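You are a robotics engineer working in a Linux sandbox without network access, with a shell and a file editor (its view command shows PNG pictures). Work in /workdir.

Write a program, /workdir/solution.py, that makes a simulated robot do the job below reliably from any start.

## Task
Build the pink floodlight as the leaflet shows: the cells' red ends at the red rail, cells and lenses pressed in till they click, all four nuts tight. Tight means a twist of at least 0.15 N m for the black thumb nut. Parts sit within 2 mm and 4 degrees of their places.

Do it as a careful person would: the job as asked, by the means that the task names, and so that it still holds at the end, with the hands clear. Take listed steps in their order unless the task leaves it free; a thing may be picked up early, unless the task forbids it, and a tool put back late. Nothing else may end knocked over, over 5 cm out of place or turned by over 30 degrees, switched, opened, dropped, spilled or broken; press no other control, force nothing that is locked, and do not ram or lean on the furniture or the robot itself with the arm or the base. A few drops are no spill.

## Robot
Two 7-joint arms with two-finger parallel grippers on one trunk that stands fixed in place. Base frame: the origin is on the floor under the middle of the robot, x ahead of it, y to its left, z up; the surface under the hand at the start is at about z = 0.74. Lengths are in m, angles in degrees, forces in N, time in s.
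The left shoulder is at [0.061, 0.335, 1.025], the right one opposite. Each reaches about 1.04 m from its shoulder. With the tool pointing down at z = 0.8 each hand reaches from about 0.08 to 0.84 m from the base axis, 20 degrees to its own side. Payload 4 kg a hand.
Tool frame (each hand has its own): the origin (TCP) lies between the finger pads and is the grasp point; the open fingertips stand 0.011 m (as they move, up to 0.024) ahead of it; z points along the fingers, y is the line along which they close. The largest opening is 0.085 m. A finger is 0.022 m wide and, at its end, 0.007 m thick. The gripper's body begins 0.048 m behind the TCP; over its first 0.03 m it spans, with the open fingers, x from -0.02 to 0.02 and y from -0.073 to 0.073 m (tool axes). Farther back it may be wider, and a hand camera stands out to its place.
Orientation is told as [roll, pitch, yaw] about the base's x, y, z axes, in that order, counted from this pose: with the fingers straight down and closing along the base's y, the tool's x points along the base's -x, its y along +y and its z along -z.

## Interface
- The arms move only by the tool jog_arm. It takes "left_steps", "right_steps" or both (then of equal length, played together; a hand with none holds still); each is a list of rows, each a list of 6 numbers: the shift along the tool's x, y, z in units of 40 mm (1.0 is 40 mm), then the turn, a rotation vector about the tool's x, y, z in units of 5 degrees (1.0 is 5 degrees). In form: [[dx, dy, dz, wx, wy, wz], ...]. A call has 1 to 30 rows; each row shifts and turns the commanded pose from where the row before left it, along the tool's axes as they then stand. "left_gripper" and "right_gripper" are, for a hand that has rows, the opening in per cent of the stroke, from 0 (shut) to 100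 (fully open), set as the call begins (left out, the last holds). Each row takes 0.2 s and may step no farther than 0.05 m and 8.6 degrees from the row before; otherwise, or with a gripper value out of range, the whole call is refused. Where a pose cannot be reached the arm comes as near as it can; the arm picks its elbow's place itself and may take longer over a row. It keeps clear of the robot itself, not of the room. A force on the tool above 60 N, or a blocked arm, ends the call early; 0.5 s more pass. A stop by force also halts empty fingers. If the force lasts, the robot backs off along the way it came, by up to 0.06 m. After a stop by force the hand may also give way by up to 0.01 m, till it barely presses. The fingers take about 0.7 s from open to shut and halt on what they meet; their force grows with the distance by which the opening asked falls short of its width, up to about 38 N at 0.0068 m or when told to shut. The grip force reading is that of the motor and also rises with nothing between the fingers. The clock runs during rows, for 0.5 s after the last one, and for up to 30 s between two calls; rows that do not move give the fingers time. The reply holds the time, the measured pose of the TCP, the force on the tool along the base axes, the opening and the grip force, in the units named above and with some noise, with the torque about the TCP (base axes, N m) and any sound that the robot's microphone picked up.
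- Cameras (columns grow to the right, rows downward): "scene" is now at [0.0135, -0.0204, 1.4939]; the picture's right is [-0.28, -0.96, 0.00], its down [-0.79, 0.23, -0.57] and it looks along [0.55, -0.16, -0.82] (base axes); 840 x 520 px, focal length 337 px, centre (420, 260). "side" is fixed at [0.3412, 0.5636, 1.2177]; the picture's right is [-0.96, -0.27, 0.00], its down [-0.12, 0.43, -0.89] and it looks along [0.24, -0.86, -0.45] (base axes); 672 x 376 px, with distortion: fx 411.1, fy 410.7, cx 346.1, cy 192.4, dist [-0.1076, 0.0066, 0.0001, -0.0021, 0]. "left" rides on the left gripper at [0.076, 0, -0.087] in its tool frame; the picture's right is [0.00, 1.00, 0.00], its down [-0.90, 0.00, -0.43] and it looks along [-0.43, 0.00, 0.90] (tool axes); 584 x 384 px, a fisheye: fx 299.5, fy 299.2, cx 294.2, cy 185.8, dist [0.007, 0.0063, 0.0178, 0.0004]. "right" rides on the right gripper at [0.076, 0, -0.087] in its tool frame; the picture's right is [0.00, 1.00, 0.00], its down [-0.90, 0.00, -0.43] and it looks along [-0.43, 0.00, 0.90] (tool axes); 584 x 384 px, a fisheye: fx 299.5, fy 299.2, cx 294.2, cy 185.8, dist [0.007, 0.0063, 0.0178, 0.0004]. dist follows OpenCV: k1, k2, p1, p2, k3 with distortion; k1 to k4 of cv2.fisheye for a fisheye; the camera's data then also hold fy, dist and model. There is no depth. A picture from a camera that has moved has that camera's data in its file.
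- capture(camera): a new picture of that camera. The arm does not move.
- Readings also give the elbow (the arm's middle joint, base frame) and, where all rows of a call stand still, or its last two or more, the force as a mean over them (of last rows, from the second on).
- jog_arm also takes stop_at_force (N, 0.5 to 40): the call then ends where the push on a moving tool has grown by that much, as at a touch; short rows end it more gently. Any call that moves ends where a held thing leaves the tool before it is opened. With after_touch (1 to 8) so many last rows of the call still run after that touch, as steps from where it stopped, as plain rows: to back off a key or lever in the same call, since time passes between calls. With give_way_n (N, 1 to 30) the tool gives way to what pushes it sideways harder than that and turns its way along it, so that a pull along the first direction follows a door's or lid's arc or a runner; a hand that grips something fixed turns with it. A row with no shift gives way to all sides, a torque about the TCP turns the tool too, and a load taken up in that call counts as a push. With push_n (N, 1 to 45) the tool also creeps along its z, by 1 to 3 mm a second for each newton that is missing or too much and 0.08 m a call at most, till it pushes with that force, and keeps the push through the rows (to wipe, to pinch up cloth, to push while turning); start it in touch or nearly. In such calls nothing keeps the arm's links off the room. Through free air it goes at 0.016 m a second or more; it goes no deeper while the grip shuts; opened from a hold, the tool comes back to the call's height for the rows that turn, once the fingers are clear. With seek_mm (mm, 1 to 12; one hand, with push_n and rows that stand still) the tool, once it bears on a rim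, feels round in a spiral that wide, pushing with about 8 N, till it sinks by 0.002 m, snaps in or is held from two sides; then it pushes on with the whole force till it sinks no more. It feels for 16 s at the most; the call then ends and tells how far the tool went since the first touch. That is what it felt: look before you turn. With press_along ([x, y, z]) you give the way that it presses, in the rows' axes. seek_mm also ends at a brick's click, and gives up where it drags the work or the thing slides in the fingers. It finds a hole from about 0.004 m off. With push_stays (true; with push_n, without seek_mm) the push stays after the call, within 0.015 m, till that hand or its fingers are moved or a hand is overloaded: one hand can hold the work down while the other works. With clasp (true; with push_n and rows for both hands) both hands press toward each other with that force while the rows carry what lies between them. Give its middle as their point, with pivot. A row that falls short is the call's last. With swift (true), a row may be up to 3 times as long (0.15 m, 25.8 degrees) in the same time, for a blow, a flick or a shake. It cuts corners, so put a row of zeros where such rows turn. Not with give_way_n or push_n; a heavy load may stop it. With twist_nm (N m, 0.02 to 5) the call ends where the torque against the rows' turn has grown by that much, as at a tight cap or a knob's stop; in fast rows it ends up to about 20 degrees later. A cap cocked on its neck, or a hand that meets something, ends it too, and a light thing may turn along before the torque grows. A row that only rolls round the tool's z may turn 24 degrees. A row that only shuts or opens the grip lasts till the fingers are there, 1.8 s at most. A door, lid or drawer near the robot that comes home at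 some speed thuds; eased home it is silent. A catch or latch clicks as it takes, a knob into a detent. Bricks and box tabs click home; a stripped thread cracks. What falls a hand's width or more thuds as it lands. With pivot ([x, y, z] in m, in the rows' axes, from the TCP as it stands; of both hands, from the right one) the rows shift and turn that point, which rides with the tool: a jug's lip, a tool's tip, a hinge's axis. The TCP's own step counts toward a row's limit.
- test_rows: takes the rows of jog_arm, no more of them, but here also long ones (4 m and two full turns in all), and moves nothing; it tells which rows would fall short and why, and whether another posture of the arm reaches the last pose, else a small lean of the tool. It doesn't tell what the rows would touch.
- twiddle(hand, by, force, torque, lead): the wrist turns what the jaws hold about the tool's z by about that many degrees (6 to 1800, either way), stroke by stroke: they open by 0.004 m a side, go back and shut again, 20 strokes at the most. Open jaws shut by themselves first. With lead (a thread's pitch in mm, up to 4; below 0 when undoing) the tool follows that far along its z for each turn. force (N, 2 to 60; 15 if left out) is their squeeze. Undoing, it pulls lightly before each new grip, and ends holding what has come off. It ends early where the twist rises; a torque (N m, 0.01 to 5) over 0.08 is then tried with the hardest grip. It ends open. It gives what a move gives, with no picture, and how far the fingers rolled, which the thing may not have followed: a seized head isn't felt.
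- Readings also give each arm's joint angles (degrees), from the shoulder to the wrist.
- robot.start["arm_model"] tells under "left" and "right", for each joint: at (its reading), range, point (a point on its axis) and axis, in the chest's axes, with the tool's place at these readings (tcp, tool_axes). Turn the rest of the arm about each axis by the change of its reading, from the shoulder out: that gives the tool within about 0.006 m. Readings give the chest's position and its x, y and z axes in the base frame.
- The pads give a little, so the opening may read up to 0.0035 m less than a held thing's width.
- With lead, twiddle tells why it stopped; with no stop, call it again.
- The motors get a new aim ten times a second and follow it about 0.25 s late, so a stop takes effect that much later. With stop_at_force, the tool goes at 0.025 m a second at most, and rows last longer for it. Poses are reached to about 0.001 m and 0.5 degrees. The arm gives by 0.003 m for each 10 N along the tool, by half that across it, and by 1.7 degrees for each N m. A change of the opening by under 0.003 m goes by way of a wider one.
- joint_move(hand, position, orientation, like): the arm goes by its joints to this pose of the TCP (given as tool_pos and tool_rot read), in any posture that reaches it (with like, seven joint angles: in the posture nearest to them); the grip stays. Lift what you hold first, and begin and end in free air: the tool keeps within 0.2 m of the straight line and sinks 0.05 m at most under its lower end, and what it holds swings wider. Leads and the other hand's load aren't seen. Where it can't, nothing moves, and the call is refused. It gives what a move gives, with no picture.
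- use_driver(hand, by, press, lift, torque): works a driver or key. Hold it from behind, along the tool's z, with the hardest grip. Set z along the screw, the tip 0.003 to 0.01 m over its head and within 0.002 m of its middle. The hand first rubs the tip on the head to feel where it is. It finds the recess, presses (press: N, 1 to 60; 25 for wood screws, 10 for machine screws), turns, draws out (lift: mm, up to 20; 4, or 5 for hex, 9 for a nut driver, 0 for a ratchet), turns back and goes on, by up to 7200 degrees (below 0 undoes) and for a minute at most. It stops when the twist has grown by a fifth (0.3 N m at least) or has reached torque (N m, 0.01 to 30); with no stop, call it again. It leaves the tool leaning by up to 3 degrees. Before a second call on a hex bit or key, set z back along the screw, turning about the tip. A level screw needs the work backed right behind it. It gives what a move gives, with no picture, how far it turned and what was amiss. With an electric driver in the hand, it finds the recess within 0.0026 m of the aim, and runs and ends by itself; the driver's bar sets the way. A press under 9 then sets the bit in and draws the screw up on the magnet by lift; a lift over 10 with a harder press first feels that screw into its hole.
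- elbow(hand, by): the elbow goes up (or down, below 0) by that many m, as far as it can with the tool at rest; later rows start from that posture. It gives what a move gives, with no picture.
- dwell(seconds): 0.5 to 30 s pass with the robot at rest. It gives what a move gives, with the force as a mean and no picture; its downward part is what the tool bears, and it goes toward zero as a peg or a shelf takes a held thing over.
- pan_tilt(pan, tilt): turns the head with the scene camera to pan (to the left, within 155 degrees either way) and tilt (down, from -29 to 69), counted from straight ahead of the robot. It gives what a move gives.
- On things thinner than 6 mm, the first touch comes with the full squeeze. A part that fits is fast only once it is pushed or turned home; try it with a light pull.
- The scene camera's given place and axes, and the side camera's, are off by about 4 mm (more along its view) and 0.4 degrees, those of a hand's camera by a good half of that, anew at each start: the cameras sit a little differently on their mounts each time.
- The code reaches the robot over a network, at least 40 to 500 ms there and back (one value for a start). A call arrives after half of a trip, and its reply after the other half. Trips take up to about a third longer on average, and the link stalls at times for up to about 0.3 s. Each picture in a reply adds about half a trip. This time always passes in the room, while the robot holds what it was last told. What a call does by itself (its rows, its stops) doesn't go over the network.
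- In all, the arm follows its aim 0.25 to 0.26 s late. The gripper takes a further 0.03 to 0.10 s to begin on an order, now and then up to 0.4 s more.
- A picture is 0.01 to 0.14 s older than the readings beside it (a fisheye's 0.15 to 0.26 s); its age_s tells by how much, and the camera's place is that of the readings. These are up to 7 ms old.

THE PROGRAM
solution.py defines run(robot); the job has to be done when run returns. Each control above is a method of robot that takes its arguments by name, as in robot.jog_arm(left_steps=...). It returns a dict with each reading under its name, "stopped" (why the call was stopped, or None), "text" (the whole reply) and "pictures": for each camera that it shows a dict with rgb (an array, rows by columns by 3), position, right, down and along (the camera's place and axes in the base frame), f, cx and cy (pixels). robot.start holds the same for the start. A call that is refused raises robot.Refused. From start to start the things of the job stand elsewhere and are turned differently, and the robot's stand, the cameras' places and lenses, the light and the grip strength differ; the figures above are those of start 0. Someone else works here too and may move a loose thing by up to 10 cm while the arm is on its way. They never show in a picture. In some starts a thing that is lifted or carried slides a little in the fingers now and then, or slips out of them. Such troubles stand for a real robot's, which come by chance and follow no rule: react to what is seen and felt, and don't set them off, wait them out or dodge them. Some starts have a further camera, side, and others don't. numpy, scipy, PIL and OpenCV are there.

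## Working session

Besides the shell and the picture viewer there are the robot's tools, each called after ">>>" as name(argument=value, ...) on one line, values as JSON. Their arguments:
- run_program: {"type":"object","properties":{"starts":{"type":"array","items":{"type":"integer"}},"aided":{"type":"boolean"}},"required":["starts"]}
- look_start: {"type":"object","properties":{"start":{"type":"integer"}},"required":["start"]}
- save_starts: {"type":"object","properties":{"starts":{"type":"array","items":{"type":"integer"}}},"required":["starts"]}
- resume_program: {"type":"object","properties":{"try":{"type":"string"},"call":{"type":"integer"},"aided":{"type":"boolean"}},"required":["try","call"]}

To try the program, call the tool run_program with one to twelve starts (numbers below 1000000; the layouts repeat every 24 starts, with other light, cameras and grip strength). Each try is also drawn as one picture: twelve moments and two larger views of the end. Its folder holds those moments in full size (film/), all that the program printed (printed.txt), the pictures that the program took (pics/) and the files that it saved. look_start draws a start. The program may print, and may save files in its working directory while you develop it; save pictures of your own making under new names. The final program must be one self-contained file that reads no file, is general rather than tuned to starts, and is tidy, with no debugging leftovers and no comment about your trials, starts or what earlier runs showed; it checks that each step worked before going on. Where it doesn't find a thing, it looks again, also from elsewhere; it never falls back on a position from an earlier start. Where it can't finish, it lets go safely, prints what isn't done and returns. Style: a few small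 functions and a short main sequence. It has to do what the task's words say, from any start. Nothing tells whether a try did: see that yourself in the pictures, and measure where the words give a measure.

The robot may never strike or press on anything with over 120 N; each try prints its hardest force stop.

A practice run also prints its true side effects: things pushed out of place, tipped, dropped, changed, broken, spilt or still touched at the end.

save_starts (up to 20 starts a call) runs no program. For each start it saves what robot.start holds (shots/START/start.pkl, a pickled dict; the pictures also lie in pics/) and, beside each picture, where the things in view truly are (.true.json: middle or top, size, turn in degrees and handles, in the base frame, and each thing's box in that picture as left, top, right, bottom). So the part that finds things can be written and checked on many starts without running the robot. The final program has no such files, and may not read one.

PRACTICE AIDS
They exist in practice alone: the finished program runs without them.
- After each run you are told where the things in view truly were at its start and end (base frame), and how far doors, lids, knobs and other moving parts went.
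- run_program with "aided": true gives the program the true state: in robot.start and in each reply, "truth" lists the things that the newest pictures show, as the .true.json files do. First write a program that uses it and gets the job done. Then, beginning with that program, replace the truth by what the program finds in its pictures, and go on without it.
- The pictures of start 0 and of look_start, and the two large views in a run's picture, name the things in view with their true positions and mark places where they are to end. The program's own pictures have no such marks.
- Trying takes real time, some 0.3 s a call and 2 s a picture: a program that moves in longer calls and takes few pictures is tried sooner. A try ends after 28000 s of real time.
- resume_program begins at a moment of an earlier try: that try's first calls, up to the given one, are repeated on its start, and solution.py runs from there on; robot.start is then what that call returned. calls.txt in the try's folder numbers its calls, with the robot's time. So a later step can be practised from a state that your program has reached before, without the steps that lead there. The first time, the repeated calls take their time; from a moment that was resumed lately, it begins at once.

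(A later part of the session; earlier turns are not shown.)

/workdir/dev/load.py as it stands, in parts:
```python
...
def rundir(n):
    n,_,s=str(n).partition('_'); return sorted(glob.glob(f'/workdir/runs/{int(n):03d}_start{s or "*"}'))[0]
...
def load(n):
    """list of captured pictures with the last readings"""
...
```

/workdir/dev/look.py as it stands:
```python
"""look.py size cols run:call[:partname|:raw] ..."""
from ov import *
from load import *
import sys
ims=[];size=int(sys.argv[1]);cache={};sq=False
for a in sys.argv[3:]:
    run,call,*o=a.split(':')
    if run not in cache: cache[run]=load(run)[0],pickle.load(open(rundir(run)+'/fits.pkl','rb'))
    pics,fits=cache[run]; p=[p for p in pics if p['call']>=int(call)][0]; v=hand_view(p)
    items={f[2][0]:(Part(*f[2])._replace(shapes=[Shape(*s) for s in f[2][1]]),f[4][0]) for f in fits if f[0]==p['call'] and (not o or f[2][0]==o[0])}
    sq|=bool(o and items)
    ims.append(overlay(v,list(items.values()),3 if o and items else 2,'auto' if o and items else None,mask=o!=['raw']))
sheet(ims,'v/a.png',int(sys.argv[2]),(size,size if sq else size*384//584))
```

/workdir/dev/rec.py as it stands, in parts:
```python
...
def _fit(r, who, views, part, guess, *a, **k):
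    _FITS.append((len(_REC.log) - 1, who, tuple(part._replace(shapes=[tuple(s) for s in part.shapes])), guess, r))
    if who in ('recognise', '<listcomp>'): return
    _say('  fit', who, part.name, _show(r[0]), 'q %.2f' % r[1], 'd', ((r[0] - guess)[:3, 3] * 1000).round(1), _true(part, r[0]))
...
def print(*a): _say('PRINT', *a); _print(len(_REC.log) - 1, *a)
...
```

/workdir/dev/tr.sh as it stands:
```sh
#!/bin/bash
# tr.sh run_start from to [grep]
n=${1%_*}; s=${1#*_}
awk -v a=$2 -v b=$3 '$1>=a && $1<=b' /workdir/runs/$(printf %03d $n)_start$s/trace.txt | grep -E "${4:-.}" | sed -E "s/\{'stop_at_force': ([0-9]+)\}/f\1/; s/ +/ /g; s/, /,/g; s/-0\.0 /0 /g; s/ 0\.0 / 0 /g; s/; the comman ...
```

>>> run_program(starts=[30,31,32,33,34,35,36,37,38,39,40,41], aided=false)

```text
start 30: the program ran to its end; ended at 1376 s after 665 calls; force stops 0; side effects: none; picture: runs/026_start30/film.png
truly, at the start (base frame, m): floodlight case middle [0.719, -0.087, 0.775], turned -90.0 degrees; lamp board middle [0.579, -0.349, 0.748], turned -93.0 degrees; pink filter middle [0.761, -0.322, 0.746], turned -87.0 degrees; front frame middle [0.764, 0.182, 0.751], turned -103.0 degrees; lithium cell middle [0.53, 0.233, 0.749], turned 158.0 degrees; lithium cell middle [0.619, 0.163, 0.759], turned 90.0 degrees; lithium cell middle [0.619, 0.121, 0.759], turned -90.0 degrees; lamp lens middle [0.473, 0.081, 0.749], turned -50.0 degrees; lamp lens middle [0.556, 0.043, 0.749], turned -106.0 degrees; lamp lens middle [0.533, -0.054, 0.749], turned -68.0 degrees; lamp lens middle [0.658, 0.06, 0.749], turned -128.0 degrees; lamp lens middle [0.552, -0.125, 0.749], turned -82.0 degrees; lamp lens middle [0.598, -0.059, 0.749], turned -99.0 degrees; black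 thumb nut middle [0.516, -0.189, 0.748], turned 19.0 degrees; black thumb nut middle [0.481, -0.141, 0.748], turned -159.0 degrees; black thumb nut middle [0.642, -0.188, 0.748], turned -66.0 degrees
truly, at the end (base frame, m): floodlight case middle [0.721, -0.087, 0.775], turned -90.0 degrees; lamp board middle [0.721, -0.087, 0.776], turned -90.0 degrees; pink filter middle [0.721, -0.086, 0.796], turned 90.0 degrees; front frame middle [0.72, -0.086, 0.807], turned -90.0 degrees; lithium cell middle [0.721, -0.125, 0.757], turned -90.0 degrees; lithium cell middle [0.721, -0.087, 0.757], turned -90.0 degrees; lithium cell middle [0.721, -0.049, 0.757], turned -90.0 degrees; lamp lens middle [0.697, -0.127, 0.779], turned -94.0 degrees; lamp lens middle [0.745, -0.047, 0.779], turned -148.0 degrees; lamp lens middle [0.697, -0.047, 0.779], turned -98.0 degrees; lamp lens middle [0.745, -0.127, 0.779], turned 172.0 degrees; lamp lens middle [0.697, -0.087, 0.779], turned -112.0 degrees; lamp lens middle [0.745, -0.087, 0.779], turned -128.0 degrees; black thumb nut middle [0.763, -0.001, 0.809], turned 12.0 degrees; black thumb nut middle [0.679, -0.173, 0.809], turned -162.0 degrees; black thumb nut middle [0.679, -0.001, 0.809], turned -105.0 degrees
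69 a part slipped out of the left hand; trying again
124 the cell does not go into its place; trying again
149 a finger met something beside the cell; trying again
419 a part slipped out of the right hand; trying again
435 the filter is no longer where it was; trying again
664 The floodlight is built.
real 2683 cpu 56

start 31: the program ran to its end; ended at 1079 s after 520 calls; force stops 0; side effects: none; picture: runs/026_start31/film.png
truly, at the start (base frame, m): floodlight case middle [0.683, -0.052, 0.775], turned -90.0 degrees; lamp board middle [0.546, -0.37, 0.748], turned 24.0 degrees; pink filter middle [0.723, -0.277, 0.746], turned -90.0 degrees; front frame middle [0.727, 0.168, 0.751], turned -85.0 degrees; lithium cell middle [0.566, 0.283, 0.755], turned -159.0 degrees; lithium cell middle [0.483, 0.233, 0.749], turned 43.0 degrees; lithium cell middle [0.579, 0.16, 0.759], turned -83.0 degrees; lamp lens middle [0.5, 0.081, 0.749], turned -158.0 degrees; lamp lens middle [0.448, 0.054, 0.749], turned -45.0 degrees; lamp lens middle [0.47, 0.014, 0.749], turned 10.0 degrees; lamp lens middle [0.586, 0.043, 0.749], turned 110.0 degrees; lamp lens middle [0.526, -0.009, 0.749], turned -92.0 degrees; lamp lens middle [0.606, -0.089, 0.749], turned -99.0 degrees; black thumb nut middle [0.488, -0.046, 0.748], turned -45.0 degrees; black thumb nut middle [0.471, -0.186, 0.748], turned 134.0 degrees; black thumb nut middle [0.608, -0.195, 0.748], turned -94.0 degrees
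truly, at the end (base frame, m): floodlight case middle [0.682, -0.053, 0.775], turned -89.0 degrees; lamp board middle [0.683, -0.053, 0.776], turned 91.0 degrees; pink filter middle [0.683, -0.053, 0.796], turned -89.0 degrees; front frame middle [0.681, -0.053, 0.807], turned -89.0 degrees; lithium cell middle [0.681, -0.015, 0.758], turned -89.0 degrees; lithium cell middle [0.683, -0.091, 0.757], turned -89.0 degrees; lithium cell middle [0.682, -0.053, 0.757], turned -89.0 degrees; lamp lens middle [0.658, -0.014, 0.779], turned 145.0 degrees; lamp lens middle [0.706, -0.013, 0.779], turned 140.0 degrees; lamp lens middle [0.659, -0.054, 0.779], turned -30.0 degrees; lamp lens middle [0.708, -0.093, 0.779], turned 98.0 degrees; lamp lens middle [0.707, -0.053, 0.779], turned -133.0 degrees; lamp lens middle [0.66, -0.094, 0.779], turned -145.0 degrees; black thumb nut middle [0.726, -0.138, 0.809], turned -81.0 degrees; black thumb nut middle [0.638, 0.032, 0.809], turned 101.0 degrees; black thumb nut middle [0.722, 0.034, 0.809], turned -105.0 degrees
116 a part slipped out of the right hand; trying again
519 The floodlight is built.
real 2383 cpu 28

start 32: the program ran to its end; ended at 1393 s after 1151 calls; force stops 0; side effects: none; picture: runs/026_start32/film.png
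truly, at the start (base frame, m): floodlight case middle [0.683, -0.123, 0.775], turned -90.0 degrees; lamp board middle [0.569, -0.343, 0.748], turned -111.0 degrees; pink filter middle [0.732, -0.358, 0.746], turned -105.0 degrees; front frame middle [0.722, 0.13, 0.751], turned -92.0 degrees; lithium cell middle [0.511, 0.243, 0.749], turned 133.0 degrees; lithium cell middle [0.593, 0.13, 0.759], turned 89.0 degrees; lithium cell middle [0.505, 0.05, 0.749], turned 34.0 degrees; lamp lens middle [0.488, -0.011, 0.749], turned 39.0 degrees; lamp lens middle [0.446, -0.037, 0.749], turned -180.0 degrees; lamp lens middle [0.452, -0.099, 0.749], turned -92.0 degrees; lamp lens middle [0.508, -0.086, 0.749], turned -85.0 degrees; lamp lens middle [0.551, -0.025, 0.749], turned -125.0 degrees; lamp lens middle [0.583, -0.101, 0.749], turned -64.0 degrees; black thumb nut middle [0.474, -0.174, 0.748], turned -83.0 degrees; black thumb nut middle [0.501, -0.25, 0.748], turned -117.0 degrees; black thumb nut middle [0.537, -0.181, 0.748], turned -105.0 degrees
truly, at the end (base frame, m): floodlight case middle [0.686, -0.124, 0.775], turned -89.0 degrees; lamp board middle [0.685, -0.124, 0.776], turned -90.0 degrees; pink filter middle [0.686, -0.124, 0.796], turned -89.0 degrees; front frame middle [0.685, -0.124, 0.807], turned -90.0 degrees; lithium cell middle [0.686, -0.162, 0.757], turned -90.0 degrees; lithium cell middle [0.686, -0.124, 0.757], turned -90.0 degrees; lithium cell middle [0.685, -0.086, 0.757], turned -89.0 degrees; lamp lens middle [0.709, -0.083, 0.779], turned -4.0 degrees; lamp lens middle [0.661, -0.084, 0.779], turned -178.0 degrees; lamp lens middle [0.662, -0.164, 0.779], turned -90.0 degrees; lamp lens middle [0.71, -0.163, 0.779],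 turned -116.0 degrees; lamp lens middle [0.661, -0.124, 0.779], turned -151.0 degrees; lamp lens middle [0.709, -0.123, 0.779], turned -82.0 degrees; black thumb nut middle [0.645, -0.211, 0.815], turned -100.0 degrees; black thumb nut middle [0.628, -0.003, 0.752], turned 145.0 degrees; black thumb nut middle [0.729, -0.209, 0.815], turned -105.0 degrees
424 the nut is not seen at its place; trying again
521 no nut was found within reach; trying again
618 no nut was found within reach; trying again
723 no nut was found within reach; trying again
830 no nut was found within reach; trying again
935 no nut was found within reach; trying again
1040 no nut was found within reach; trying again
1145 no nut was found within reach; trying again
1145 Stopped: a nut could not be fitted
1149 Not done: 1 x nut to fit, 4 x nut to tighten
real 3047 cpu 77

start 33: the program ran to its end; ended at 1031 s after 520 calls; force stops 0; side effects: none; picture: runs/026_start33/film.png
truly, at the start (base frame, m): floodlight case middle [0.683, -0.048, 0.775], turned -95.0 degrees; lamp board middle [0.567, -0.369, 0.748], turned 157.0 degrees; pink filter middle [0.723, -0.277, 0.746], turned -90.0 degrees; front frame middle [0.743, 0.216, 0.751], turned -93.0 degrees; lithium cell middle [0.472, 0.289, 0.749], turned -15.0 degrees; lithium cell middle [0.476, 0.101, 0.749], turned -91.0 degrees; lithium cell middle [0.589, 0.175, 0.759], turned -95.0 degrees; lamp lens middle [0.444, 0.044, 0.749], turned 173.0 degrees; lamp lens middle [0.502, 0.033, 0.749], turned -94.0 degrees; lamp lens middle [0.483, -0.05, 0.749], turned -156.0 degrees; lamp lens middle [0.628, 0.1, 0.749], turned -67.0 degrees; lamp lens middle [0.55, 0.055, 0.749], turned -92.0 degrees; lamp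 lens middle [0.568, -0.042, 0.749], turned -56.0 degrees; black thumb nut middle [0.472, -0.117, 0.748], turned -60.0 degrees; black thumb nut middle [0.494, -0.22, 0.748], turned -60.0 degrees; black thumb nut middle [0.554, -0.117, 0.748], turned -89.0 degrees
truly, at the end (base frame, m): floodlight case middle [0.684, -0.053, 0.775], turned -96.0 degrees; lamp board middle [0.685, -0.053, 0.776], turned -96.0 degrees; pink filter middle [0.685, -0.053, 0.796], turned -96.0 degrees; front frame middle [0.684, -0.053, 0.807], turned -95.0 degrees; lithium cell middle [0.688, -0.015, 0.757], turned 84.0 degrees; lithium cell middle [0.68, -0.091, 0.757], turned -95.0 degrees; lithium cell middle [0.684, -0.053, 0.757], turned -96.0 degrees; lamp lens middle [0.657, -0.09, 0.779], turned -154.0 degrees; lamp lens middle [0.709, -0.055, 0.779], turned 167.0 degrees; lamp lens middle [0.704, -0.095, 0.779], turned 159.0 degrees; lamp lens middle [0.713, -0.016, 0.779], turned -145.0 degrees; lamp lens middle [0.665, -0.011, 0.779], turned -141.0 degrees; lamp lens middle [0.661, -0.051, 0.779], turned -88.0 degrees; black thumb nut middle [0.634, -0.134, 0.809], turned -81.0 degrees; black thumb nut middle [0.651, 0.037, 0.809], turned -56.0 degrees; black thumb nut middle [0.717, -0.143, 0.809], turned -141.0 degrees
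65 the cell is no longer where it was; trying again
132 a part slipped out of the right hand; trying again
519 The floodlight is built.
real 2355 cpu 27

start 34: the program ran to its end; ended at 992 s after 484 calls; force stops 0; side effects: none; picture: runs/026_start34/film.png
truly, at the start (base frame, m): floodlight case middle [0.719, -0.158, 0.775], turned -90.0 degrees; lamp board middle [0.588, -0.477, 0.748], turned -101.0 degrees; pink filter middle [0.759, -0.383, 0.746], turned -90.0 degrees; front frame middle [0.749, 0.079, 0.751], turned -72.0 degrees; lithium cell middle [0.622, 0.242, 0.749], turned -30.0 degrees; lithium cell middle [0.512, 0.052, 0.749], turned 77.0 degrees; lithium cell middle [0.625, 0.054, 0.759], turned -84.0 degrees; lamp lens middle [0.561, -0.061, 0.749], turned -135.0 degrees; lamp lens middle [0.519, -0.091, 0.749], turned -75.0 degrees; lamp lens middle [0.498, -0.161, 0.749], turned -85.0 degrees; lamp lens middle [0.58, -0.011, 0.749], turned 154.0 degrees; lamp lens middle [0.618, -0.063, 0.749], turned -160.0 degrees; lamp lens middle [0.595, -0.11, 0.749], turned -83.0 degrees; black thumb nut middle [0.517, -0.209, 0.748], turned 105.0 degrees; black thumb nut middle [0.549, -0.335, 0.748], turned -6.0 degrees; black thumb nut middle [0.6, -0.243, 0.748], turned -114.0 degrees
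truly, at the end (base frame, m): floodlight case middle [0.724, -0.158, 0.775], turned -89.0 degrees; lamp board middle [0.724, -0.157, 0.776], turned 91.0 degrees; pink filter middle [0.724, -0.158, 0.796], turned 91.0 degrees; front frame middle [0.723, -0.157, 0.807], turned -89.0 degrees; lithium cell middle [0.724, -0.158, 0.757], turned -89.0 degrees; lithium cell middle [0.724, -0.196, 0.757], turned -90.0 degrees; lithium cell middle [0.723, -0.12, 0.757], turned -89.0 degrees; lamp lens middle [0.7, -0.158, 0.779], turned -168.0 degrees; lamp lens middle [0.749, -0.197, 0.779], turned -104.0 degrees; lamp lens middle [0.7, -0.118, 0.779], turned -108.0 degrees; lamp lens middle [0.701, -0.198, 0.779], turned 123.0 degrees; lamp lens middle [0.748, -0.117, 0.779], turned 173.0 degrees; lamp lens middle [0.748, -0.157, 0.779], turned -107.0 degrees; black thumb nut middle [0.764, -0.071, 0.809], turned 59.0 degrees; black thumb nut middle [0.68, -0.072, 0.809], turned -32.0 degrees; black thumb nut middle [0.767, -0.243, 0.809], turned -156.0 degrees
199 the lens is no longer where it was; trying again
483 The floodlight is built.
real 2296 cpu 23

start 35: the program ran to its end; ended at 909 s after 490 calls; force stops 0; side effects: none; picture: runs/026_start35/film.png
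truly, at the start (base frame, m): floodlight case middle [0.683, 0.019, 0.775], turned -90.0 degrees; lamp board middle [0.547, -0.298, 0.748], turned 42.0 degrees; pink filter middle [0.723, -0.206, 0.746], turned -90.0 degrees; front frame middle [0.723, 0.244, 0.751], turned -90.0 degrees; lithium cell middle [0.614, 0.375, 0.749], turned 26.0 degrees; lithium cell middle [0.483, 0.304, 0.749], turned 117.0 degrees; lithium cell middle [0.499, 0.216, 0.749], turned -162.0 degrees; lamp lens middle [0.492, 0.143, 0.749], turned -117.0 degrees; lamp lens middle [0.467, 0.075, 0.749], turned 88.0 degrees; lamp lens middle [0.46, -0.01, 0.749], turned -96.0 degrees; lamp lens middle [0.603, 0.15, 0.749], turned -73.0 degrees; lamp lens middle [0.549, 0.126, 0.749], turned 50.0 degrees; lamp lens middle [0.595, -0.059, 0.749], turned -72.0 degrees; black thumb nut middle [0.519, -0.154, 0.748], turned -41.0 degrees; black thumb nut middle [0.454, -0.073, 0.748], turned 176.0 degrees; black thumb nut middle [0.517, -0.043, 0.748], turned -101.0 degrees
truly, at the end (base frame, m): floodlight case middle [0.685, 0.015, 0.775], turned -89.0 degrees; lamp board middle [0.685, 0.015, 0.776], turned 91.0 degrees; pink filter middle [0.685, 0.015, 0.796], turned -89.0 degrees; front frame middle [0.684, 0.015, 0.807], turned -89.0 degrees; lithium cell middle [0.685, 0.015, 0.757], turned 91.0 degrees; lithium cell middle [0.685, -0.023, 0.757], turned -89.0 degrees; lithium cell middle [0.684, 0.053, 0.757], turned -89.0 degrees; lamp lens middle [0.708, 0.055, 0.779], turned -86.0 degrees; lamp lens middle [0.662, -0.025, 0.779], turned 44.0 degrees; lamp lens middle [0.661, 0.015, 0.779], turned -78.0 degrees; lamp lens middle [0.709, 0.015, 0.779], turned -77.0 degrees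; lamp lens middle [0.71, -0.025, 0.779], turned 7.0 degrees; lamp lens middle [0.66, 0.055, 0.779], turned -87.0 degrees; black thumb nut middle [0.726, 0.102, 0.809], turned -79.0 degrees; black thumb nut middle [0.642, 0.101, 0.809], turned 129.0 degrees; black thumb nut middle [0.728, -0.07, 0.809], turned -139.0 degrees
111 the board is no longer where it was; trying again
489 The floodlight is built.
real 2164 cpu 23

start 36: the program ran to its end; ended at 964 s after 511 calls; force stops 0; side effects: none; picture: runs/026_start36/film.png
truly, at the start (base frame, m): floodlight case middle [0.754, -0.193, 0.775], turned -90.0 degrees; lamp board middle [0.644, -0.431, 0.748], turned -75.0 degrees; pink filter middle [0.795, -0.419, 0.746], turned -95.0 degrees; front frame middle [0.794, 0.032, 0.751], turned -90.0 degrees; lithium cell middle [0.57, 0.163, 0.749], turned -52.0 degrees; lithium cell middle [0.553, -0.003, 0.749], turned 55.0 degrees; lithium cell middle [0.67, -0.045, 0.749], turned 56.0 degrees; lamp lens middle [0.504, -0.098, 0.749], turned -94.0 degrees; lamp lens middle [0.56, -0.083, 0.749], turned -162.0 degrees; lamp lens middle [0.564, -0.175, 0.749], turned -81.0 degrees; lamp lens middle [0.622, -0.059, 0.749], turned 117.0 degrees; lamp lens middle [0.59, -0.124, 0.749], turned -80.0 degrees; lamp lens middle [0.658, -0.104, 0.749], turned -95.0 degrees; black thumb nut middle [0.539, -0.214, 0.748], turned -111.0 degrees; black thumb nut middle [0.554, -0.319, 0.748], turned 21.0 degrees; black thumb nut middle [0.603, -0.256, 0.748], turned -101.0 degrees
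truly, at the end (base frame, m): floodlight case middle [0.754, -0.193, 0.775], turned -90.0 degrees; lamp board middle [0.755, -0.193, 0.776], turned 90.0 degrees; pink filter middle [0.755, -0.194, 0.796], turned -90.0 degrees; front frame middle [0.754, -0.192, 0.807], turned -90.0 degrees; lithium cell middle [0.754, -0.193, 0.757], turned -90.0 degrees; lithium cell middle [0.754, -0.155, 0.757], turned -90.0 degrees; lithium cell middle [0.754, -0.231, 0.757], turned -90.0 degrees; lamp lens middle [0.731, -0.233, 0.779], turned -95.0 degrees; lamp lens middle [0.731, -0.193, 0.779], turned 172.0 degrees; lamp lens middle [0.779, -0.233, 0.779], turned -82.0 degrees; lamp lens middle [0.779, -0.153, 0.779], turned 90.0 degrees; lamp lens middle [0.731, -0.153, 0.779], turned -108.0 degrees; lamp lens middle [0.779, -0.193, 0.779], turned -112.0 degrees; black thumb nut middle [0.796, -0.279, 0.809], turned -104.0 degrees; black thumb nut middle [0.712, -0.107, 0.809], turned -2.0 degrees; black thumb nut middle [0.796, -0.107, 0.809], turned -110.0 degrees
111 the board is no longer where it was; trying again
510 The floodlight is built.
real 2225 cpu 24

start 37: the program ran to its end; ended at 2089 s after 1414 calls; force stops 0; side effects: none; picture: runs/026_start37/film.png
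truly, at the start (base frame, m): floodlight case middle [0.683, -0.052, 0.775], turned -90.0 degrees; lamp board middle [0.532, -0.33, 0.748], turned -42.0 degrees; pink filter middle [0.71, -0.291, 0.746], turned -89.0 degrees; front frame middle [0.723, 0.173, 0.751], turned -90.0 degrees; lithium cell middle [0.59, 0.245, 0.759], turned -87.0 degrees; lithium cell middle [0.522, 0.308, 0.749], turned -34.0 degrees; lithium cell middle [0.499, 0.145, 0.749], turned 23.0 degrees; lamp lens middle [0.498, 0.047, 0.749], turned 28.0 degrees; lamp lens middle [0.461, -0.008, 0.749], turned 95.0 degrees; lamp lens middle [0.483, -0.06, 0.749], turned -104.0 degrees; lamp lens middle [0.6, 0.062, 0.749], turned 125.0 degrees; lamp lens middle [0.549, 0.089, 0.749], turned -120.0 degrees; lamp lens middle [0.611, 0.005, 0.749], turned -59.0 degrees; black thumb nut middle [0.45, -0.106, 0.748], turned -132.0 degrees; black thumb nut middle [0.611, -0.192, 0.748], turned 162.0 degrees; black thumb nut middle [0.528, -0.111, 0.748], turned -88.0 degrees
truly, at the end (base frame, m): floodlight case middle [0.683, -0.053, 0.775], turned -90.0 degrees; lamp board middle [0.684, -0.053, 0.776], turned 90.0 degrees; pink filter middle [0.683, -0.052, 0.796], turned -90.0 degrees; front frame middle [0.683, -0.053, 0.807], turned -90.0 degrees; lithium cell middle [0.683, -0.053, 0.757], turned -90.0 degrees; lithium cell middle [0.683, -0.015, 0.757], turned -90.0 degrees; lithium cell middle [0.683, -0.091, 0.757], turned -90.0 degrees; lamp lens middle [0.66, -0.053, 0.779], turned 16.0 degrees; lamp lens middle [0.708, -0.053, 0.779], turned 134.0 degrees; lamp lens middle [0.707, -0.093, 0.779], turned -126.0 degrees; lamp lens middle [0.66, -0.013, 0.779], turned 123.0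 degrees; lamp lens middle [0.708, -0.013, 0.779], turned -166.0 degrees; lamp lens middle [0.659, -0.093, 0.779], turned -122.0 degrees; black thumb nut middle [0.641, -0.139, 0.815], turned -118.0 degrees; black thumb nut middle [0.725, -0.139, 0.815], turned 161.0 degrees; black thumb nut middle [0.726, 0.033, 0.815], turned -141.0 degrees
373 the nut is not seen at its place; trying again
392 the nut is no longer where it was; trying again
573 no nut was found within reach; trying again
698 no nut was found within reach; trying again
825 no nut was found within reach; trying again
944 no nut was found within reach; trying again
1055 no nut was found within reach; trying again
1172 no nut was found within reach; trying again
1293 no nut was found within reach; trying again
1408 no nut was found within reach; trying again
1408 Stopped: a nut could not be fitted
1412 Not done: 1 x nut to fit, 4 x nut to tighten
real 3934 cpu 81

start 38: the program ran to its end; ended at 1001 s after 553 calls; force stops 0; side effects: none; picture: runs/026_start38/film.png
truly, at the start (base frame, m): floodlight case middle [0.719, -0.016, 0.775], turned -90.0 degrees; lamp board middle [0.603, -0.261, 0.748], turned -92.0 degrees; pink filter middle [0.76, -0.243, 0.746], turned -91.0 degrees; front frame middle [0.744, 0.216, 0.751], turned -93.0 degrees; lithium cell middle [0.601, 0.333, 0.749], turned -37.0 degrees; lithium cell middle [0.521, 0.256, 0.749], turned 115.0 degrees; lithium cell middle [0.629, 0.171, 0.759], turned -91.0 degrees; lamp lens middle [0.525, 0.173, 0.749], turned 97.0 degrees; lamp lens middle [0.56, 0.056, 0.749], turned -56.0 degrees; lamp lens middle [0.504, 0.025, 0.749], turned -56.0 degrees; lamp lens middle [0.581, 0.098, 0.749],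 turned -93.0 degrees; lamp lens middle [0.62, 0.076, 0.749], turned 138.0 degrees; lamp lens middle [0.586, 0.002, 0.749], turned -68.0 degrees; black thumb nut middle [0.516, -0.054, 0.748], turned 32.0 degrees; black thumb nut middle [0.519, -0.135, 0.748], turned 27.0 degrees; black thumb nut middle [0.555, -0.088, 0.748], turned -85.0 degrees
truly, at the end (base frame, m): floodlight case middle [0.72, -0.017, 0.775], turned -90.0 degrees; lamp board middle [0.72, -0.017, 0.776], turned -90.0 degrees; pink filter middle [0.719, -0.017, 0.796], turned -90.0 degrees; front frame middle [0.719, -0.017, 0.807], turned -90.0 degrees; lithium cell middle [0.719, 0.021, 0.757], turned 90.0 degrees; lithium cell middle [0.72, -0.055, 0.757], turned -90.0 degrees; lithium cell middle [0.72, -0.017, 0.757], turned -90.0 degrees; lamp lens middle [0.696, -0.057, 0.779], turned 55.0 degrees; lamp lens middle [0.696, 0.023, 0.779], turned -27.0 degrees; lamp lens middle [0.696, -0.017, 0.779], turned -126.0 degrees; lamp lens middle [0.744, -0.017, 0.779], turned -136.0 degrees; lamp lens middle [0.744, 0.023, 0.779], turned 168.0 degrees; lamp lens middle [0.744, -0.057, 0.779], turned -97.0 degrees; black thumb nut middle [0.761, 0.069, 0.809], turned 38.0 degrees; black thumb nut middle [0.678, -0.104, 0.809], turned -5.0 degrees; black thumb nut middle [0.677, 0.068, 0.809], turned -90.0 degrees
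66 the cell is no longer where it was; trying again
315 the filter does not go into its place; trying again
466 the frame is no longer where it was; trying again
552 The floodlight is built.
real 2262 cpu 28

start 39: the program ran to its end; ended at 925 s after 475 calls; force stops 0; side effects: none; picture: runs/026_start39/film.png
truly, at the start (base frame, m): floodlight case middle [0.683, -0.052, 0.775], turned -90.0 degrees; lamp board middle [0.553, -0.3, 0.748], turned 144.0 degrees; pink filter middle [0.742, -0.289, 0.746], turned -46.0 degrees; front frame middle [0.732, 0.214, 0.751], turned -99.0 degrees; lithium cell middle [0.529, 0.265, 0.749], turned 122.0 degrees; lithium cell middle [0.486, 0.169, 0.749], turned 104.0 degrees; lithium cell middle [0.593, 0.154, 0.759], turned -90.0 degrees; lamp lens middle [0.47, 0.086, 0.749], turned -39.0 degrees; lamp lens middle [0.483, 0.028, 0.749], turned -61.0 degrees; lamp lens middle [0.449, -0.028, 0.749], turned 90.0 degrees; lamp lens middle [0.51, -0.013, 0.749], turned -109.0 degrees; lamp lens middle [0.525, 0.064, 0.749], turned -64.0 degrees; lamp lens middle [0.562, -0.033, 0.749], turned -121.0 degrees; black thumb nut middle [0.479, -0.074, 0.748], turned -64.0 degrees; black thumb nut middle [0.455, -0.176, 0.748], turned -132.0 degrees; black thumb nut middle [0.584, -0.196, 0.748], turned -82.0 degrees
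truly, at the end (base frame, m): floodlight case middle [0.662, -0.053, 0.775], turned -81.0 degrees; lamp board middle [0.662, -0.053, 0.776], turned -81.0 degrees; pink filter middle [0.662, -0.053, 0.796], turned 99.0 degrees; front frame middle [0.661, -0.053, 0.807], turned -81.0 degrees; lithium cell middle [0.668, -0.09, 0.757], turned -81.0 degrees; lithium cell middle [0.656, -0.015, 0.757], turned -81.0 degrees; lithium cell middle [0.662, -0.053, 0.757], turned -81.0 degrees; lamp lens middle [0.644, -0.096, 0.779], turned -75.0 degrees; lamp lens middle [0.632, -0.017, 0.779], turned -112.0 degrees; lamp lens middle [0.638, -0.056, 0.779], turned 100.0 degrees; lamp lens middle [0.686, -0.049, 0.779], turned -142.0 degrees; lamp lens middle [0.692, -0.088, 0.779], turned -101.0 degrees; lamp lens middle [0.679, -0.009, 0.779], turned -139.0 degrees; black thumb nut middle [0.69, 0.039, 0.809], turned -64.0 degrees; black thumb nut middle [0.607, 0.025, 0.809], turned -122.0 degrees; black thumb nut middle [0.717, -0.131, 0.809], turned -101.0 degrees
468 Stopped: it found no way there; nothing moved
472 The floodlight is built.
real 2101 cpu 23

start 40: the program ran to its end; ended at 1057 s after 495 calls; force stops 0; side effects: none; picture: runs/026_start40/film.png
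truly, at the start (base frame, m): floodlight case middle [0.683, -0.123, 0.775], turned -90.0 degrees; lamp board middle [0.577, -0.43, 0.748], turned -43.0 degrees; pink filter middle [0.723, -0.348, 0.746], turned -90.0 degrees; front frame middle [0.723, 0.123, 0.751], turned -83.0 degrees; lithium cell middle [0.52, 0.208, 0.749], turned -53.0 degrees; lithium cell middle [0.484, 0.091, 0.749], turned 42.0 degrees; lithium cell middle [0.58, 0.1, 0.759], turned -96.0 degrees; lamp lens middle [0.477, -0.01, 0.749], turned -60.0 degrees; lamp lens middle [0.456, -0.059, 0.749], turned 145.0 degrees; lamp lens middle [0.468, -0.167, 0.749], turned -104.0 degrees; lamp lens middle [0.586, 0.002, 0.749], turned -58.0 degrees; lamp lens middle [0.532, -0.053, 0.749], turned -79.0 degrees; lamp lens middle [0.512, -0.143, 0.749], turned -72.0 degrees; black thumb nut middle [0.523, -0.322, 0.748], turned 6.0 degrees; black thumb nut middle [0.532, -0.222, 0.748], turned 121.0 degrees; black thumb nut middle [0.55, -0.172, 0.748], turned -75.0 degrees
truly, at the end (base frame, m): floodlight case middle [0.687, -0.12, 0.775], turned -89.0 degrees; lamp board middle [0.686, -0.12, 0.776], turned 91.0 degrees; pink filter middle [0.686, -0.12, 0.796], turned 91.0 degrees; front frame middle [0.685, -0.12, 0.807], turned -89.0 degrees; lithium cell middle [0.687, -0.158, 0.757], turned 91.0 degrees; lithium cell middle [0.686, -0.082, 0.757], turned -89.0 degrees; lithium cell middle [0.687, -0.12, 0.757], turned -89.0 degrees; lamp lens middle [0.71, -0.12, 0.779], turned -87.0 degrees; lamp lens middle [0.663, -0.16, 0.779], turned 147.0 degrees; lamp lens middle [0.711, -0.16, 0.779], turned -118.0 degrees; lamp lens middle [0.662, -0.12, 0.779], turned -67.0 degrees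; lamp lens middle [0.661, -0.08, 0.779], turned -106.0 degrees; lamp lens middle [0.709, -0.08, 0.779], turned -100.0 degrees; black thumb nut middle [0.643, -0.035, 0.809], turned -20.0 degrees; black thumb nut middle [0.727, -0.034, 0.809], turned 119.0 degrees; black thumb nut middle [0.73, -0.206, 0.809], turned -101.0 degrees
135 the lens is no longer where it was; trying again
494 The floodlight is built.
real 2304 cpu 23

start 41: the program ran to its end; ended at 920 s after 476 calls; force stops 0; side effects: none; picture: runs/026_start41/film.png
truly, at the start (base frame, m): floodlight case middle [0.683, -0.052, 0.775], turned -90.0 degrees; lamp board middle [0.567, -0.318, 0.748], turned -84.0 degrees; pink filter middle [0.717, -0.294, 0.746], turned -86.0 degrees; front frame middle [0.723, 0.173, 0.751], turned -90.0 degrees; lithium cell middle [0.559, 0.296, 0.749], turned -161.0 degrees; lithium cell middle [0.486, 0.219, 0.749], turned 154.0 degrees; lithium cell middle [0.51, 0.117, 0.749], turned -168.0 degrees; lamp lens middle [0.449, 0.07, 0.749], turned -116.0 degrees; lamp lens middle [0.479, 0.032, 0.749], turned -87.0 degrees; lamp lens middle [0.463, -0.026, 0.749], turned 22.0 degrees; lamp lens middle [0.594, 0.063, 0.749], turned 48.0 degrees; lamp lens middle [0.513, -0.005, 0.749], turned -78.0 degrees; lamp lens middle [0.589, -0.139, 0.749], turned -94.0 degrees; black thumb nut middle [0.491, -0.072, 0.748], turned 61.0 degrees; black thumb nut middle [0.461, -0.123, 0.748], turned -170.0 degrees; black thumb nut middle [0.53, -0.114, 0.748], turned -86.0 degrees
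truly, at the end (base frame, m): floodlight case middle [0.681, -0.052, 0.775], turned -90.0 degrees; lamp board middle [0.68, -0.052, 0.776], turned 90.0 degrees; pink filter middle [0.68, -0.051, 0.796], turned 90.0 degrees; front frame middle [0.68, -0.051, 0.807], turned -90.0 degrees; lithium cell middle [0.681, -0.052, 0.757], turned -90.0 degrees; lithium cell middle [0.68, -0.09, 0.757], turned -90.0 degrees; lithium cell middle [0.681, -0.014, 0.757], turned -90.0 degrees; lamp lens middle [0.704, -0.052, 0.779], turned -115.0 degrees; lamp lens middle [0.656, -0.052, 0.779], turned 176.0 degrees; lamp lens middle [0.656, -0.092, 0.779], turned -17.0 degrees; lamp lens middle [0.704, -0.092, 0.779], turned 48.0 degrees; lamp lens middle [0.704, -0.012, 0.779], turned -107.0 degrees; lamp lens middle [0.656, -0.012, 0.779], turned -109.0 degrees; black thumb nut middle [0.638, -0.137, 0.809], turned 29.0 degrees; black thumb nut middle [0.639, 0.035, 0.809], turned 161.0 degrees; black thumb nut middle [0.722, -0.138, 0.809], turned -122.0 degrees
475 The floodlight is built.
real 2120 cpu 22
```

```bash
cd /workdir; dev/tr.sh 26_32 404 424; echo; dev/tr.sh 26_37 362 374;  dev/tr.sh 26_37 374 400 'take|TAKE|PRINT|q 0.[89]|q 1.0' | cut -c1-140 | head -20
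```

```text
405 fit regard nut 646.1 -37.1 823.1 | -0.1 0 -151.1 q 0.73 d [-0.1 -0.1 -0.2] 
405 fit regard nut 644.8 -37.7 821.4 | 0 -0.5 -151.1 q 0.60 d [-1.4 -0.7 -1.9] 
405 fit track case 687.0 -124.1 740.0 | 0 0 -1.0 q 0.70 d [-0. 0. 0.] 
407 jog r t 584.9 f4 [0.6463,-0.0365,0.8372] [0.0,0.2,-151.1] F [-0.3,0.1,0.6] M 0 g 0.0232 STOP
407 lower False 1.9
409 fit regard nut 645.4 -36.5 822.7 | -0.1 -0.1 -151.1 q 0.70 d [-0.2 -0.1 -0.2] 
409 fit regard nut 644.5 -37.0 821.3 | 0 -0.3 -151.2 q 0.59 d [-1.2 -0.6 -1.6] 
409 fit track case 686.7 -123.7 740.0 | 0 0 -0.8 q 0.66 d [-0.3 0.4 0. ] 
411 jog r t 589.3 f4 [0.6479,-0.0367,0.8375] [0.0,0.2,-150.6] F [-0.6,-0.5,1.0] M -0.02 g 0.0232 STOP
411 lower False 2.0
413 fit regard nut 645.8 -36.2 821.9 | 0.2 0.2 -150.6 q 0.70 d [-0.1 -0. -0.2] 
413 fit regard nut 644.8 -36.8 820.4 | 0.2 -0.3 -150.6 q 0.62 d [-1.2 -0.6 -1.7] 
413 fit track case 686.7 -124.1 740.0 | 0 0 -0.7 q 0.69 d [ 0.1 -0.4 0. ] 
415 jog r t 593.5 f4 [0.6479,-0.035,0.8374] [0.3,0.5,-150.7] F [-0.3,-0.1,0.3] M 0.01 g 0.0232 STOP
415 lower True 1.7
420 fit track case 685.5 -123.9 740.0 | 0 0 0.4 q 0.99 d [-1.2 0.2 0. ] 
420 fit seen_in_place nut 644.1 -36.1 807.0 | 0 0 -0.5 q 0.29 d [ 1.1 2. -0. ] 
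422 fit track case 684.9 -123.8 740.0 | 0 0 0.3 q 1.00 d [-0.6 0.1 -0. ] 
422 fit seen_in_place nut 644.1 -35.5 807.0 | 0 0.0 1.8 q 0.14 d [1.6 2.4 0. ] 
424 fit track case 685.4 -123.1 740.0 | 0 0.0 0.4 q 0.97 d [0.5 0.6 0. ] 
424 fit seen_in_place nut 642.8 -37.4 807.0 | 0 0.0 0.4 q 0.00 d [0. 0. 0.] 
424 PRINT the nut is not seen at its place; trying again

362 fit regard nut 726.4 32.9 823.3 | 0 0 149.8 q 0.70 d [-0. -0. 0.] 
362 fit regard nut 725.6 33.4 823.2 | 0 -5.0 149.8 q 0.24 d [-0.8 0.5 0. ] 
362 fit track case 683.6 -53.0 740.0 | 0.1 0 -0.4 q 0.62 d [-0. -0.4 -0. ] 
364 jog l t 618.5 f4 [0.7254,0.0329,0.835] [0.0,6.1,149.8] F [-0.1,0.5,0.8] M 0.01 g 0.0233 STOP
364 lower True -0.4
369 fit track case 682.9 -52.9 740.0 | 0 0 -0.2 q 0.98 d [-0.7 0.1 0. ] 
369 fit seen_in_place nut 722.8 32.0 807.0 | 0 0 -0.6 q 0.16 d [-2.4 -1. -0. ] 
371 fit track case 682.8 -52.7 740.0 | 0 0 -0.2 q 0.96 d [-0.1 0.2 0. ] 
371 fit seen_in_place nut 724.9 31.7 807.0 | 0 0.0 -1.4 q 0.15 d [-0.2 -1.5 0. ] 
373 fit track case 682.7 -53.2 740.0 | 0 0 -0.2 q 0.96 d [-0.1 -0.5 -0. ] 
373 fit seen_in_place nut 721.2 29.9 807.0 | 0 0 -0.5 q 0.24 d [-3.8 -2.7 -0. ] 
373 PRINT the nut is not seen at its place; trying again
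375 fit track case 682.8 -52.9 740.0 | 0 0 -0.2 q 0.97 d [0.1 0.4 0. ] 
384 fit track case 683.0 -52.7 740.0 | -0.1 0 -0.2 q 0.97 d [0.2 0.1 0. ] 
388 fit <genexpr> nut 527.8 -110.6 740.0 | 0 0 1.7 q 1.00 d [ 0.3 0.9 -0. ] 
390 fit <genexpr> nut 528.0 -111.0 740.0 | 0 0.0 0 q 0.97 d [-0.6 0. -0. ] 
390 fit examine nut 527.9 -110.8 740.0 | 0 0 2.2 q 0.99 d [-0.1 0.2 -0. ] 
392 fit take nut 527.9 -110.8 740.0 | 0 0 137.2 q 0.00 d [0. 0. 0.] 
392 PRINT the nut is no longer where it was; trying again
395 fit track case 682.9 -52.8 740.0 | 0 0 0 q 0.93 d [-0.2 -0.1 0. ] 
```

```bash
cd /workdir && sed -i "s/('recognise', '<listcomp>')/('recognise', '<listcomp>', '<genexpr>')/" dev/rec.py && dev/tr.sh 26_32 392 404 | grep -v genexpr; python dev/look.py 640 2 26_32:413 26_32:420:raw 26_37:362 26_37:369:raw
```

```text
392 jog r t 566.8 f5 [0.5006,-0.2508,0.7674] [0.0,-0.1,-180.0] F [-0.6,-0.7,-0.6] M -0.04 g 0.0365 
393 TAKE nut right cost 0.6 gap 0.0232 real 1312
395 fit regard nut 642.1 -39.1 834.5 | 0 -0.1 -149.8 q 0.72 d [-1.1 -0.8 -0.2] 
395 fit regard nut 640.5 -40.1 832.2 | 0 -1.0 -149.8 q 0.66 d [-2.7 -1.7 -2.5] 
395 fit track case 685.8 -124.1 740.0 | 0 0.0 -0.2 q 0.68 d [0.1 0.1 0. ] 
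397 fit regard nut 644.1 -37.8 822.8 | 0 -0.1 -150.3 q 0.72 d [-0.1 -0.1 -0.3] 
397 fit regard nut 642.6 -38.6 820.8 | 0 -0.6 -150.3 q 0.57 d [-1.6 -0.9 -2.3] 
397 fit track case 686.8 -123.8 740.0 | 0 0.0 -1.0 q 0.65 d [ 1. 0.3 -0. ] 
399 jog r t 576.2 f4 [0.6473,-0.0363,0.8374] [0.0,0.0,-150.8] F [-0.2,-1.4,1.7] M 0 g 0.0232 STOP
399 lower False 2.5
401 fit regard nut 647.2 -36.9 823.5 | 0 0.1 -151.1 q 0.72 d [-0.1 -0.1 -0.2] 
401 fit regard nut 645.9 -37.6 821.6 | 0 -0.4 -151.1 q 0.66 d [-1.5 -0.7 -2.1] 
401 fit track case 687.0 -124.2 740.0 | -0.1 0 -1.1 q 0.65 d [ 0.2 -0.3 0. ] 
403 jog r t 580.5 f4 [0.6485,-0.0365,0.8373] [0.0,0.2,-151.2] F [-0.7,-1.3,-0.2] M -0.03 g 0.0232 STOP
403 lower False 2.2
```

View /workdir/v/a.png

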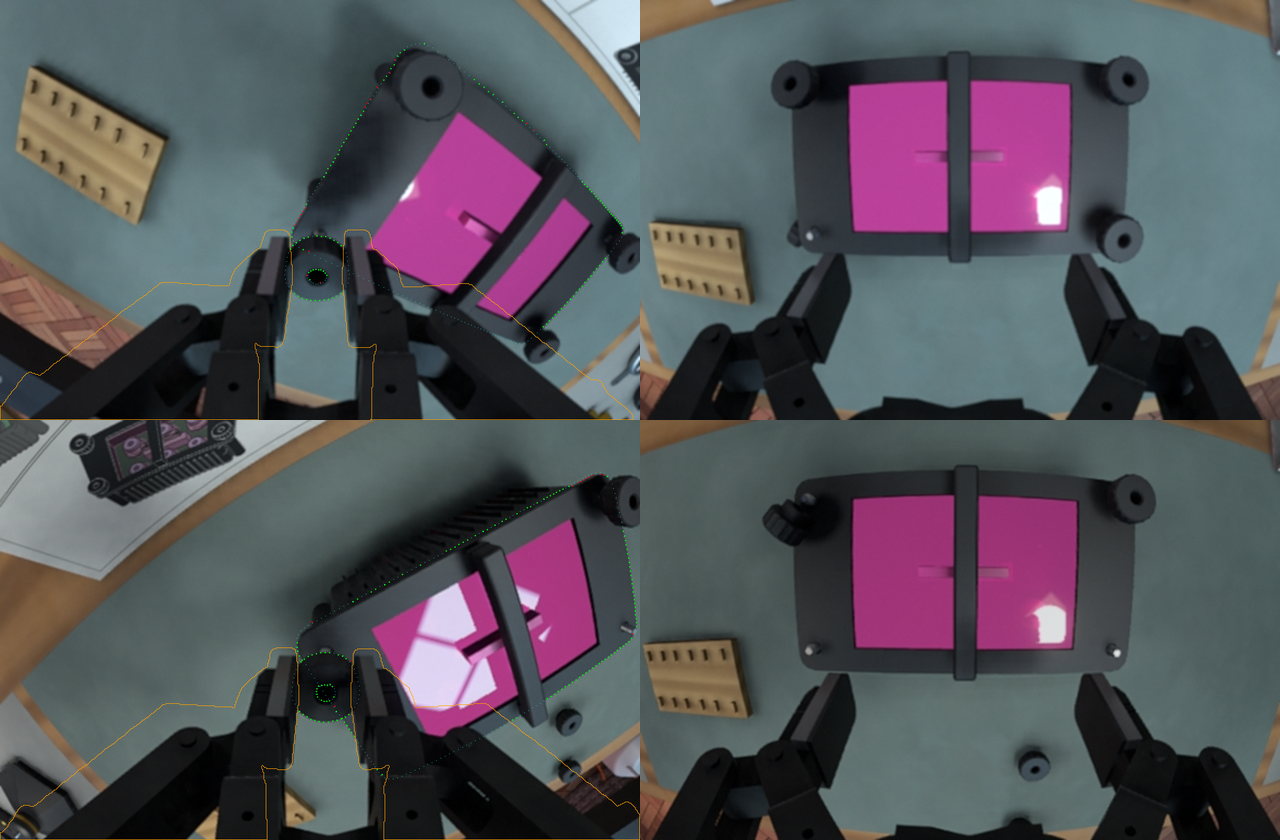

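```bash
cd /workdir && cat dev/fl2.py | head -20; python dev/fl2.py 26_37 356 369; python dev/look.py 420 3 26_37:362:nut 26_37:360:nut 26_37:371:nut
```

```text
from ov import *
from load import *
import sys
for c,who,part,g,(T,q) in pickle.load(open(rundir(sys.argv[1])+'/fits.pkl','rb')):
    if int(sys.argv[2])<=c<=int(sys.argv[3]): print(c,who,part[0],show(T),'%.2f'%q)
360 regard nut   723.7    34.9  833.3 | -0.0 0.1 149.8 0.63
360 regard nut   723.3    35.3  833.7 | -0.0 -4.1 149.8 0.21
360 track case   683.7   -52.5  740.0 | 0.1 0.0 -0.4 0.61
362 regard nut   726.4    32.9  823.3 | 0.0 -0.0 149.8 0.70
362 regard nut   725.6    33.4  823.2 | -0.0 -5.0 149.8 0.24
362 track case   683.6   -53.0  740.0 | 0.1 0.0 -0.4 0.62
369 track case   682.9   -52.9  740.0 | -0.0 -0.0 -0.2 0.98
369 seen_in_place nut   722.8    32.0  807.0 | -0.0 -0.0 -0.6 0.16
```

View /workdir/v/a.png

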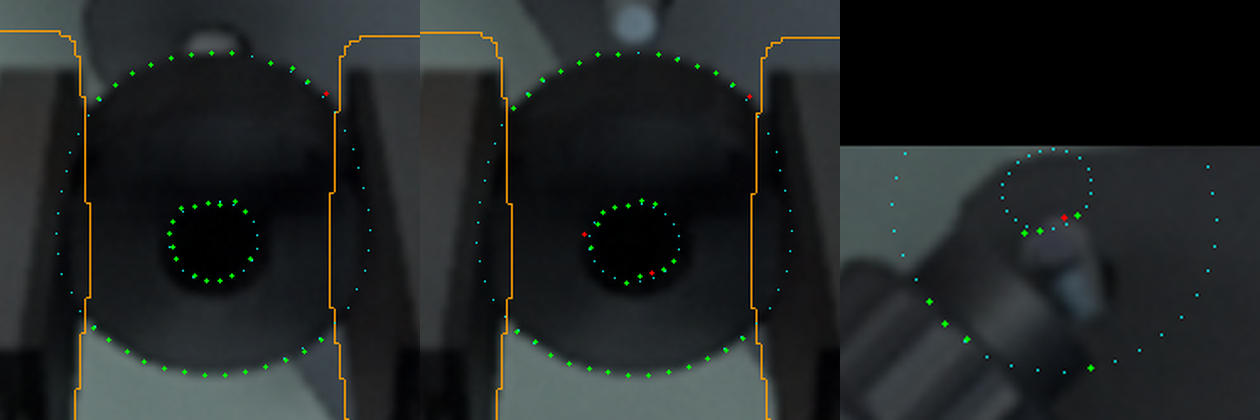

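```bash
cd /workdir && cat > dev/lg.py <<'E'
from load import *
import sys
log=pickle.load(open(rundir(sys.argv[1])+'/log.pkl','rb'))
for i in range(int(sys.argv[2]),int(sys.argv[3])+1):
    name,kw,r=log[i]
    if name=='capture':
        print(i,'capture',kw['camera'],[(t['centre'],t['tilt']) for t in r.get('truth') or [] if len(sys.argv)>4 and sys.argv[4] in t['name']]); continue
    for n in ('left','right'):
        if n+'_steps' in kw or kw.get('hand')==n:
            print(i,name,n[0],'t',r['time'],'rows',len(kw.get(n+'_steps',[])),'g%s'%(kw.get(n+'_gripper') and round(kw[n+'_gripper']*.85,1)),r[n+'_tool_pos'],r[n+'_tool_rot'],'F',r[n+'_ft_force'],'gap',r[n+'_finger_gap'],r[n+'_grip_force'],r.get('heard') or '',(r['stopped'] or '')[:40], r[n+'_joint angles'] if 'J' in sys.argv else '')
E
python dev/lg.py 26_37 356 369; echo; python dev/lg.py 26_32 414 420
```

```text
356 jog_arm l t 605.1 rows 3 gNone [0.5658, -0.1396, 0.7888] [0.0, 6.1, 138.3] F [-0.2, 0.2, -0.6] gap 0.0362 0.0   
357 jog_arm l t 607.5 rows 8 gNone [0.5657, -0.1397, 0.7684] [0.0, 6.1, 138.3] F [-0.2, 0.3, -0.1] gap 0.0362 0.0   
358 jog_arm l t 608.6 rows 1 g0.0 [0.5656, -0.1397, 0.7685] [0.0, 6.1, 138.3] F [0.0, 0.4, 0.1] gap 0.0238 33.6   
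359 jog_arm l t 612.8 rows 17 gNone [0.7233, 0.0354, 0.8618] [0.0, 6.2, 149.8] F [-0.3, -0.3, 0.5] gap 0.0233 33.7   
360 capture left []
361 jog_arm l t 614.3 rows 2 gNone [0.726, 0.0334, 0.8517] [0.0, 6.2, 149.8] F [-0.5, -0.3, 0.1] gap 0.0233 33.7   
362 capture left []
363 jog_arm l t 616.3 rows 4 gNone [0.7257, 0.0336, 0.845] [0.0, 6.1, 149.8] F [1.2, -0.8, -0.4] gap 0.0233 34.0   
364 jog_arm l t 618.5 rows 7 gNone [0.7254, 0.0329, 0.835] [0.0, 6.1, 149.8] F [-0.1, 0.5, 0.8] gap 0.0233 34.1  stopped in row 7 (left hand): the force  
365 jog_arm l t 619.6 rows 1 g31.3 [0.7254, 0.0329, 0.8349] [0.0, 6.1, 149.8] F [-0.2, 0.3, 0.0] gap 0.031 0.0   
366 jog_arm l t 621.2 rows 4 gNone [0.7256, 0.0332, 0.8509] [0.0, 6.2, 149.8] F [-0.8, 0.1, 1.0] gap 0.031 0.2   
367 jog_arm l t 622.3 rows 2 gNone [0.7256, 0.0334, 0.8628] [0.0, 6.2, 149.8] F [-0.4, -0.8, -0.2] gap 0.031 0.0   
368 jog_arm l t 624.3 rows 6 g85.0 [0.6377, -0.0523, 0.8731] [0.3, 15.3, -179.8] F [0.7, 0.6, 0.6] gap 0.0851 0.1   
369 capture left []

414 jog_arm r t 591.8 rows 4 gNone [0.6475, -0.0355, 0.8447] [0.3, 0.5, -150.7] F [0.9, -0.5, -0.4] gap 0.0232 30.7   
415 jog_arm r t 593.5 rows 7 gNone [0.6479, -0.035, 0.8374] [0.3, 0.5, -150.7] F [-0.3, -0.1, 0.3] gap 0.0232 30.5  stopped in row 6 (right hand): the force 
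416 jog_arm r t 594.5 rows 1 g31.2 [0.6478, -0.0351, 0.8374] [0.3, 0.5, -150.7] F [-0.5, -0.2, -0.2] gap 0.0312 0.1   
417 jog_arm r t 595.9 rows 4 gNone [0.6478, -0.0344, 0.8523] [0.3, 0.5, -150.7] F [-0.5, 0.1, -0.5] gap 0.0312 0.1   
418 jog_arm r t 596.9 rows 2 gNone [0.6471, -0.035, 0.8619] [0.3, 0.5, -150.7] F [-0.3, -0.8, 0.3] gap 0.0312 0.0   
419 jog_arm r t 598.9 rows 7 g85.0 [0.6413, -0.1234, 0.8728] [0.0, 14.9, -179.9] F [0.0, 0.6, -0.1] gap 0.0851 0.0   
420 capture right []
```

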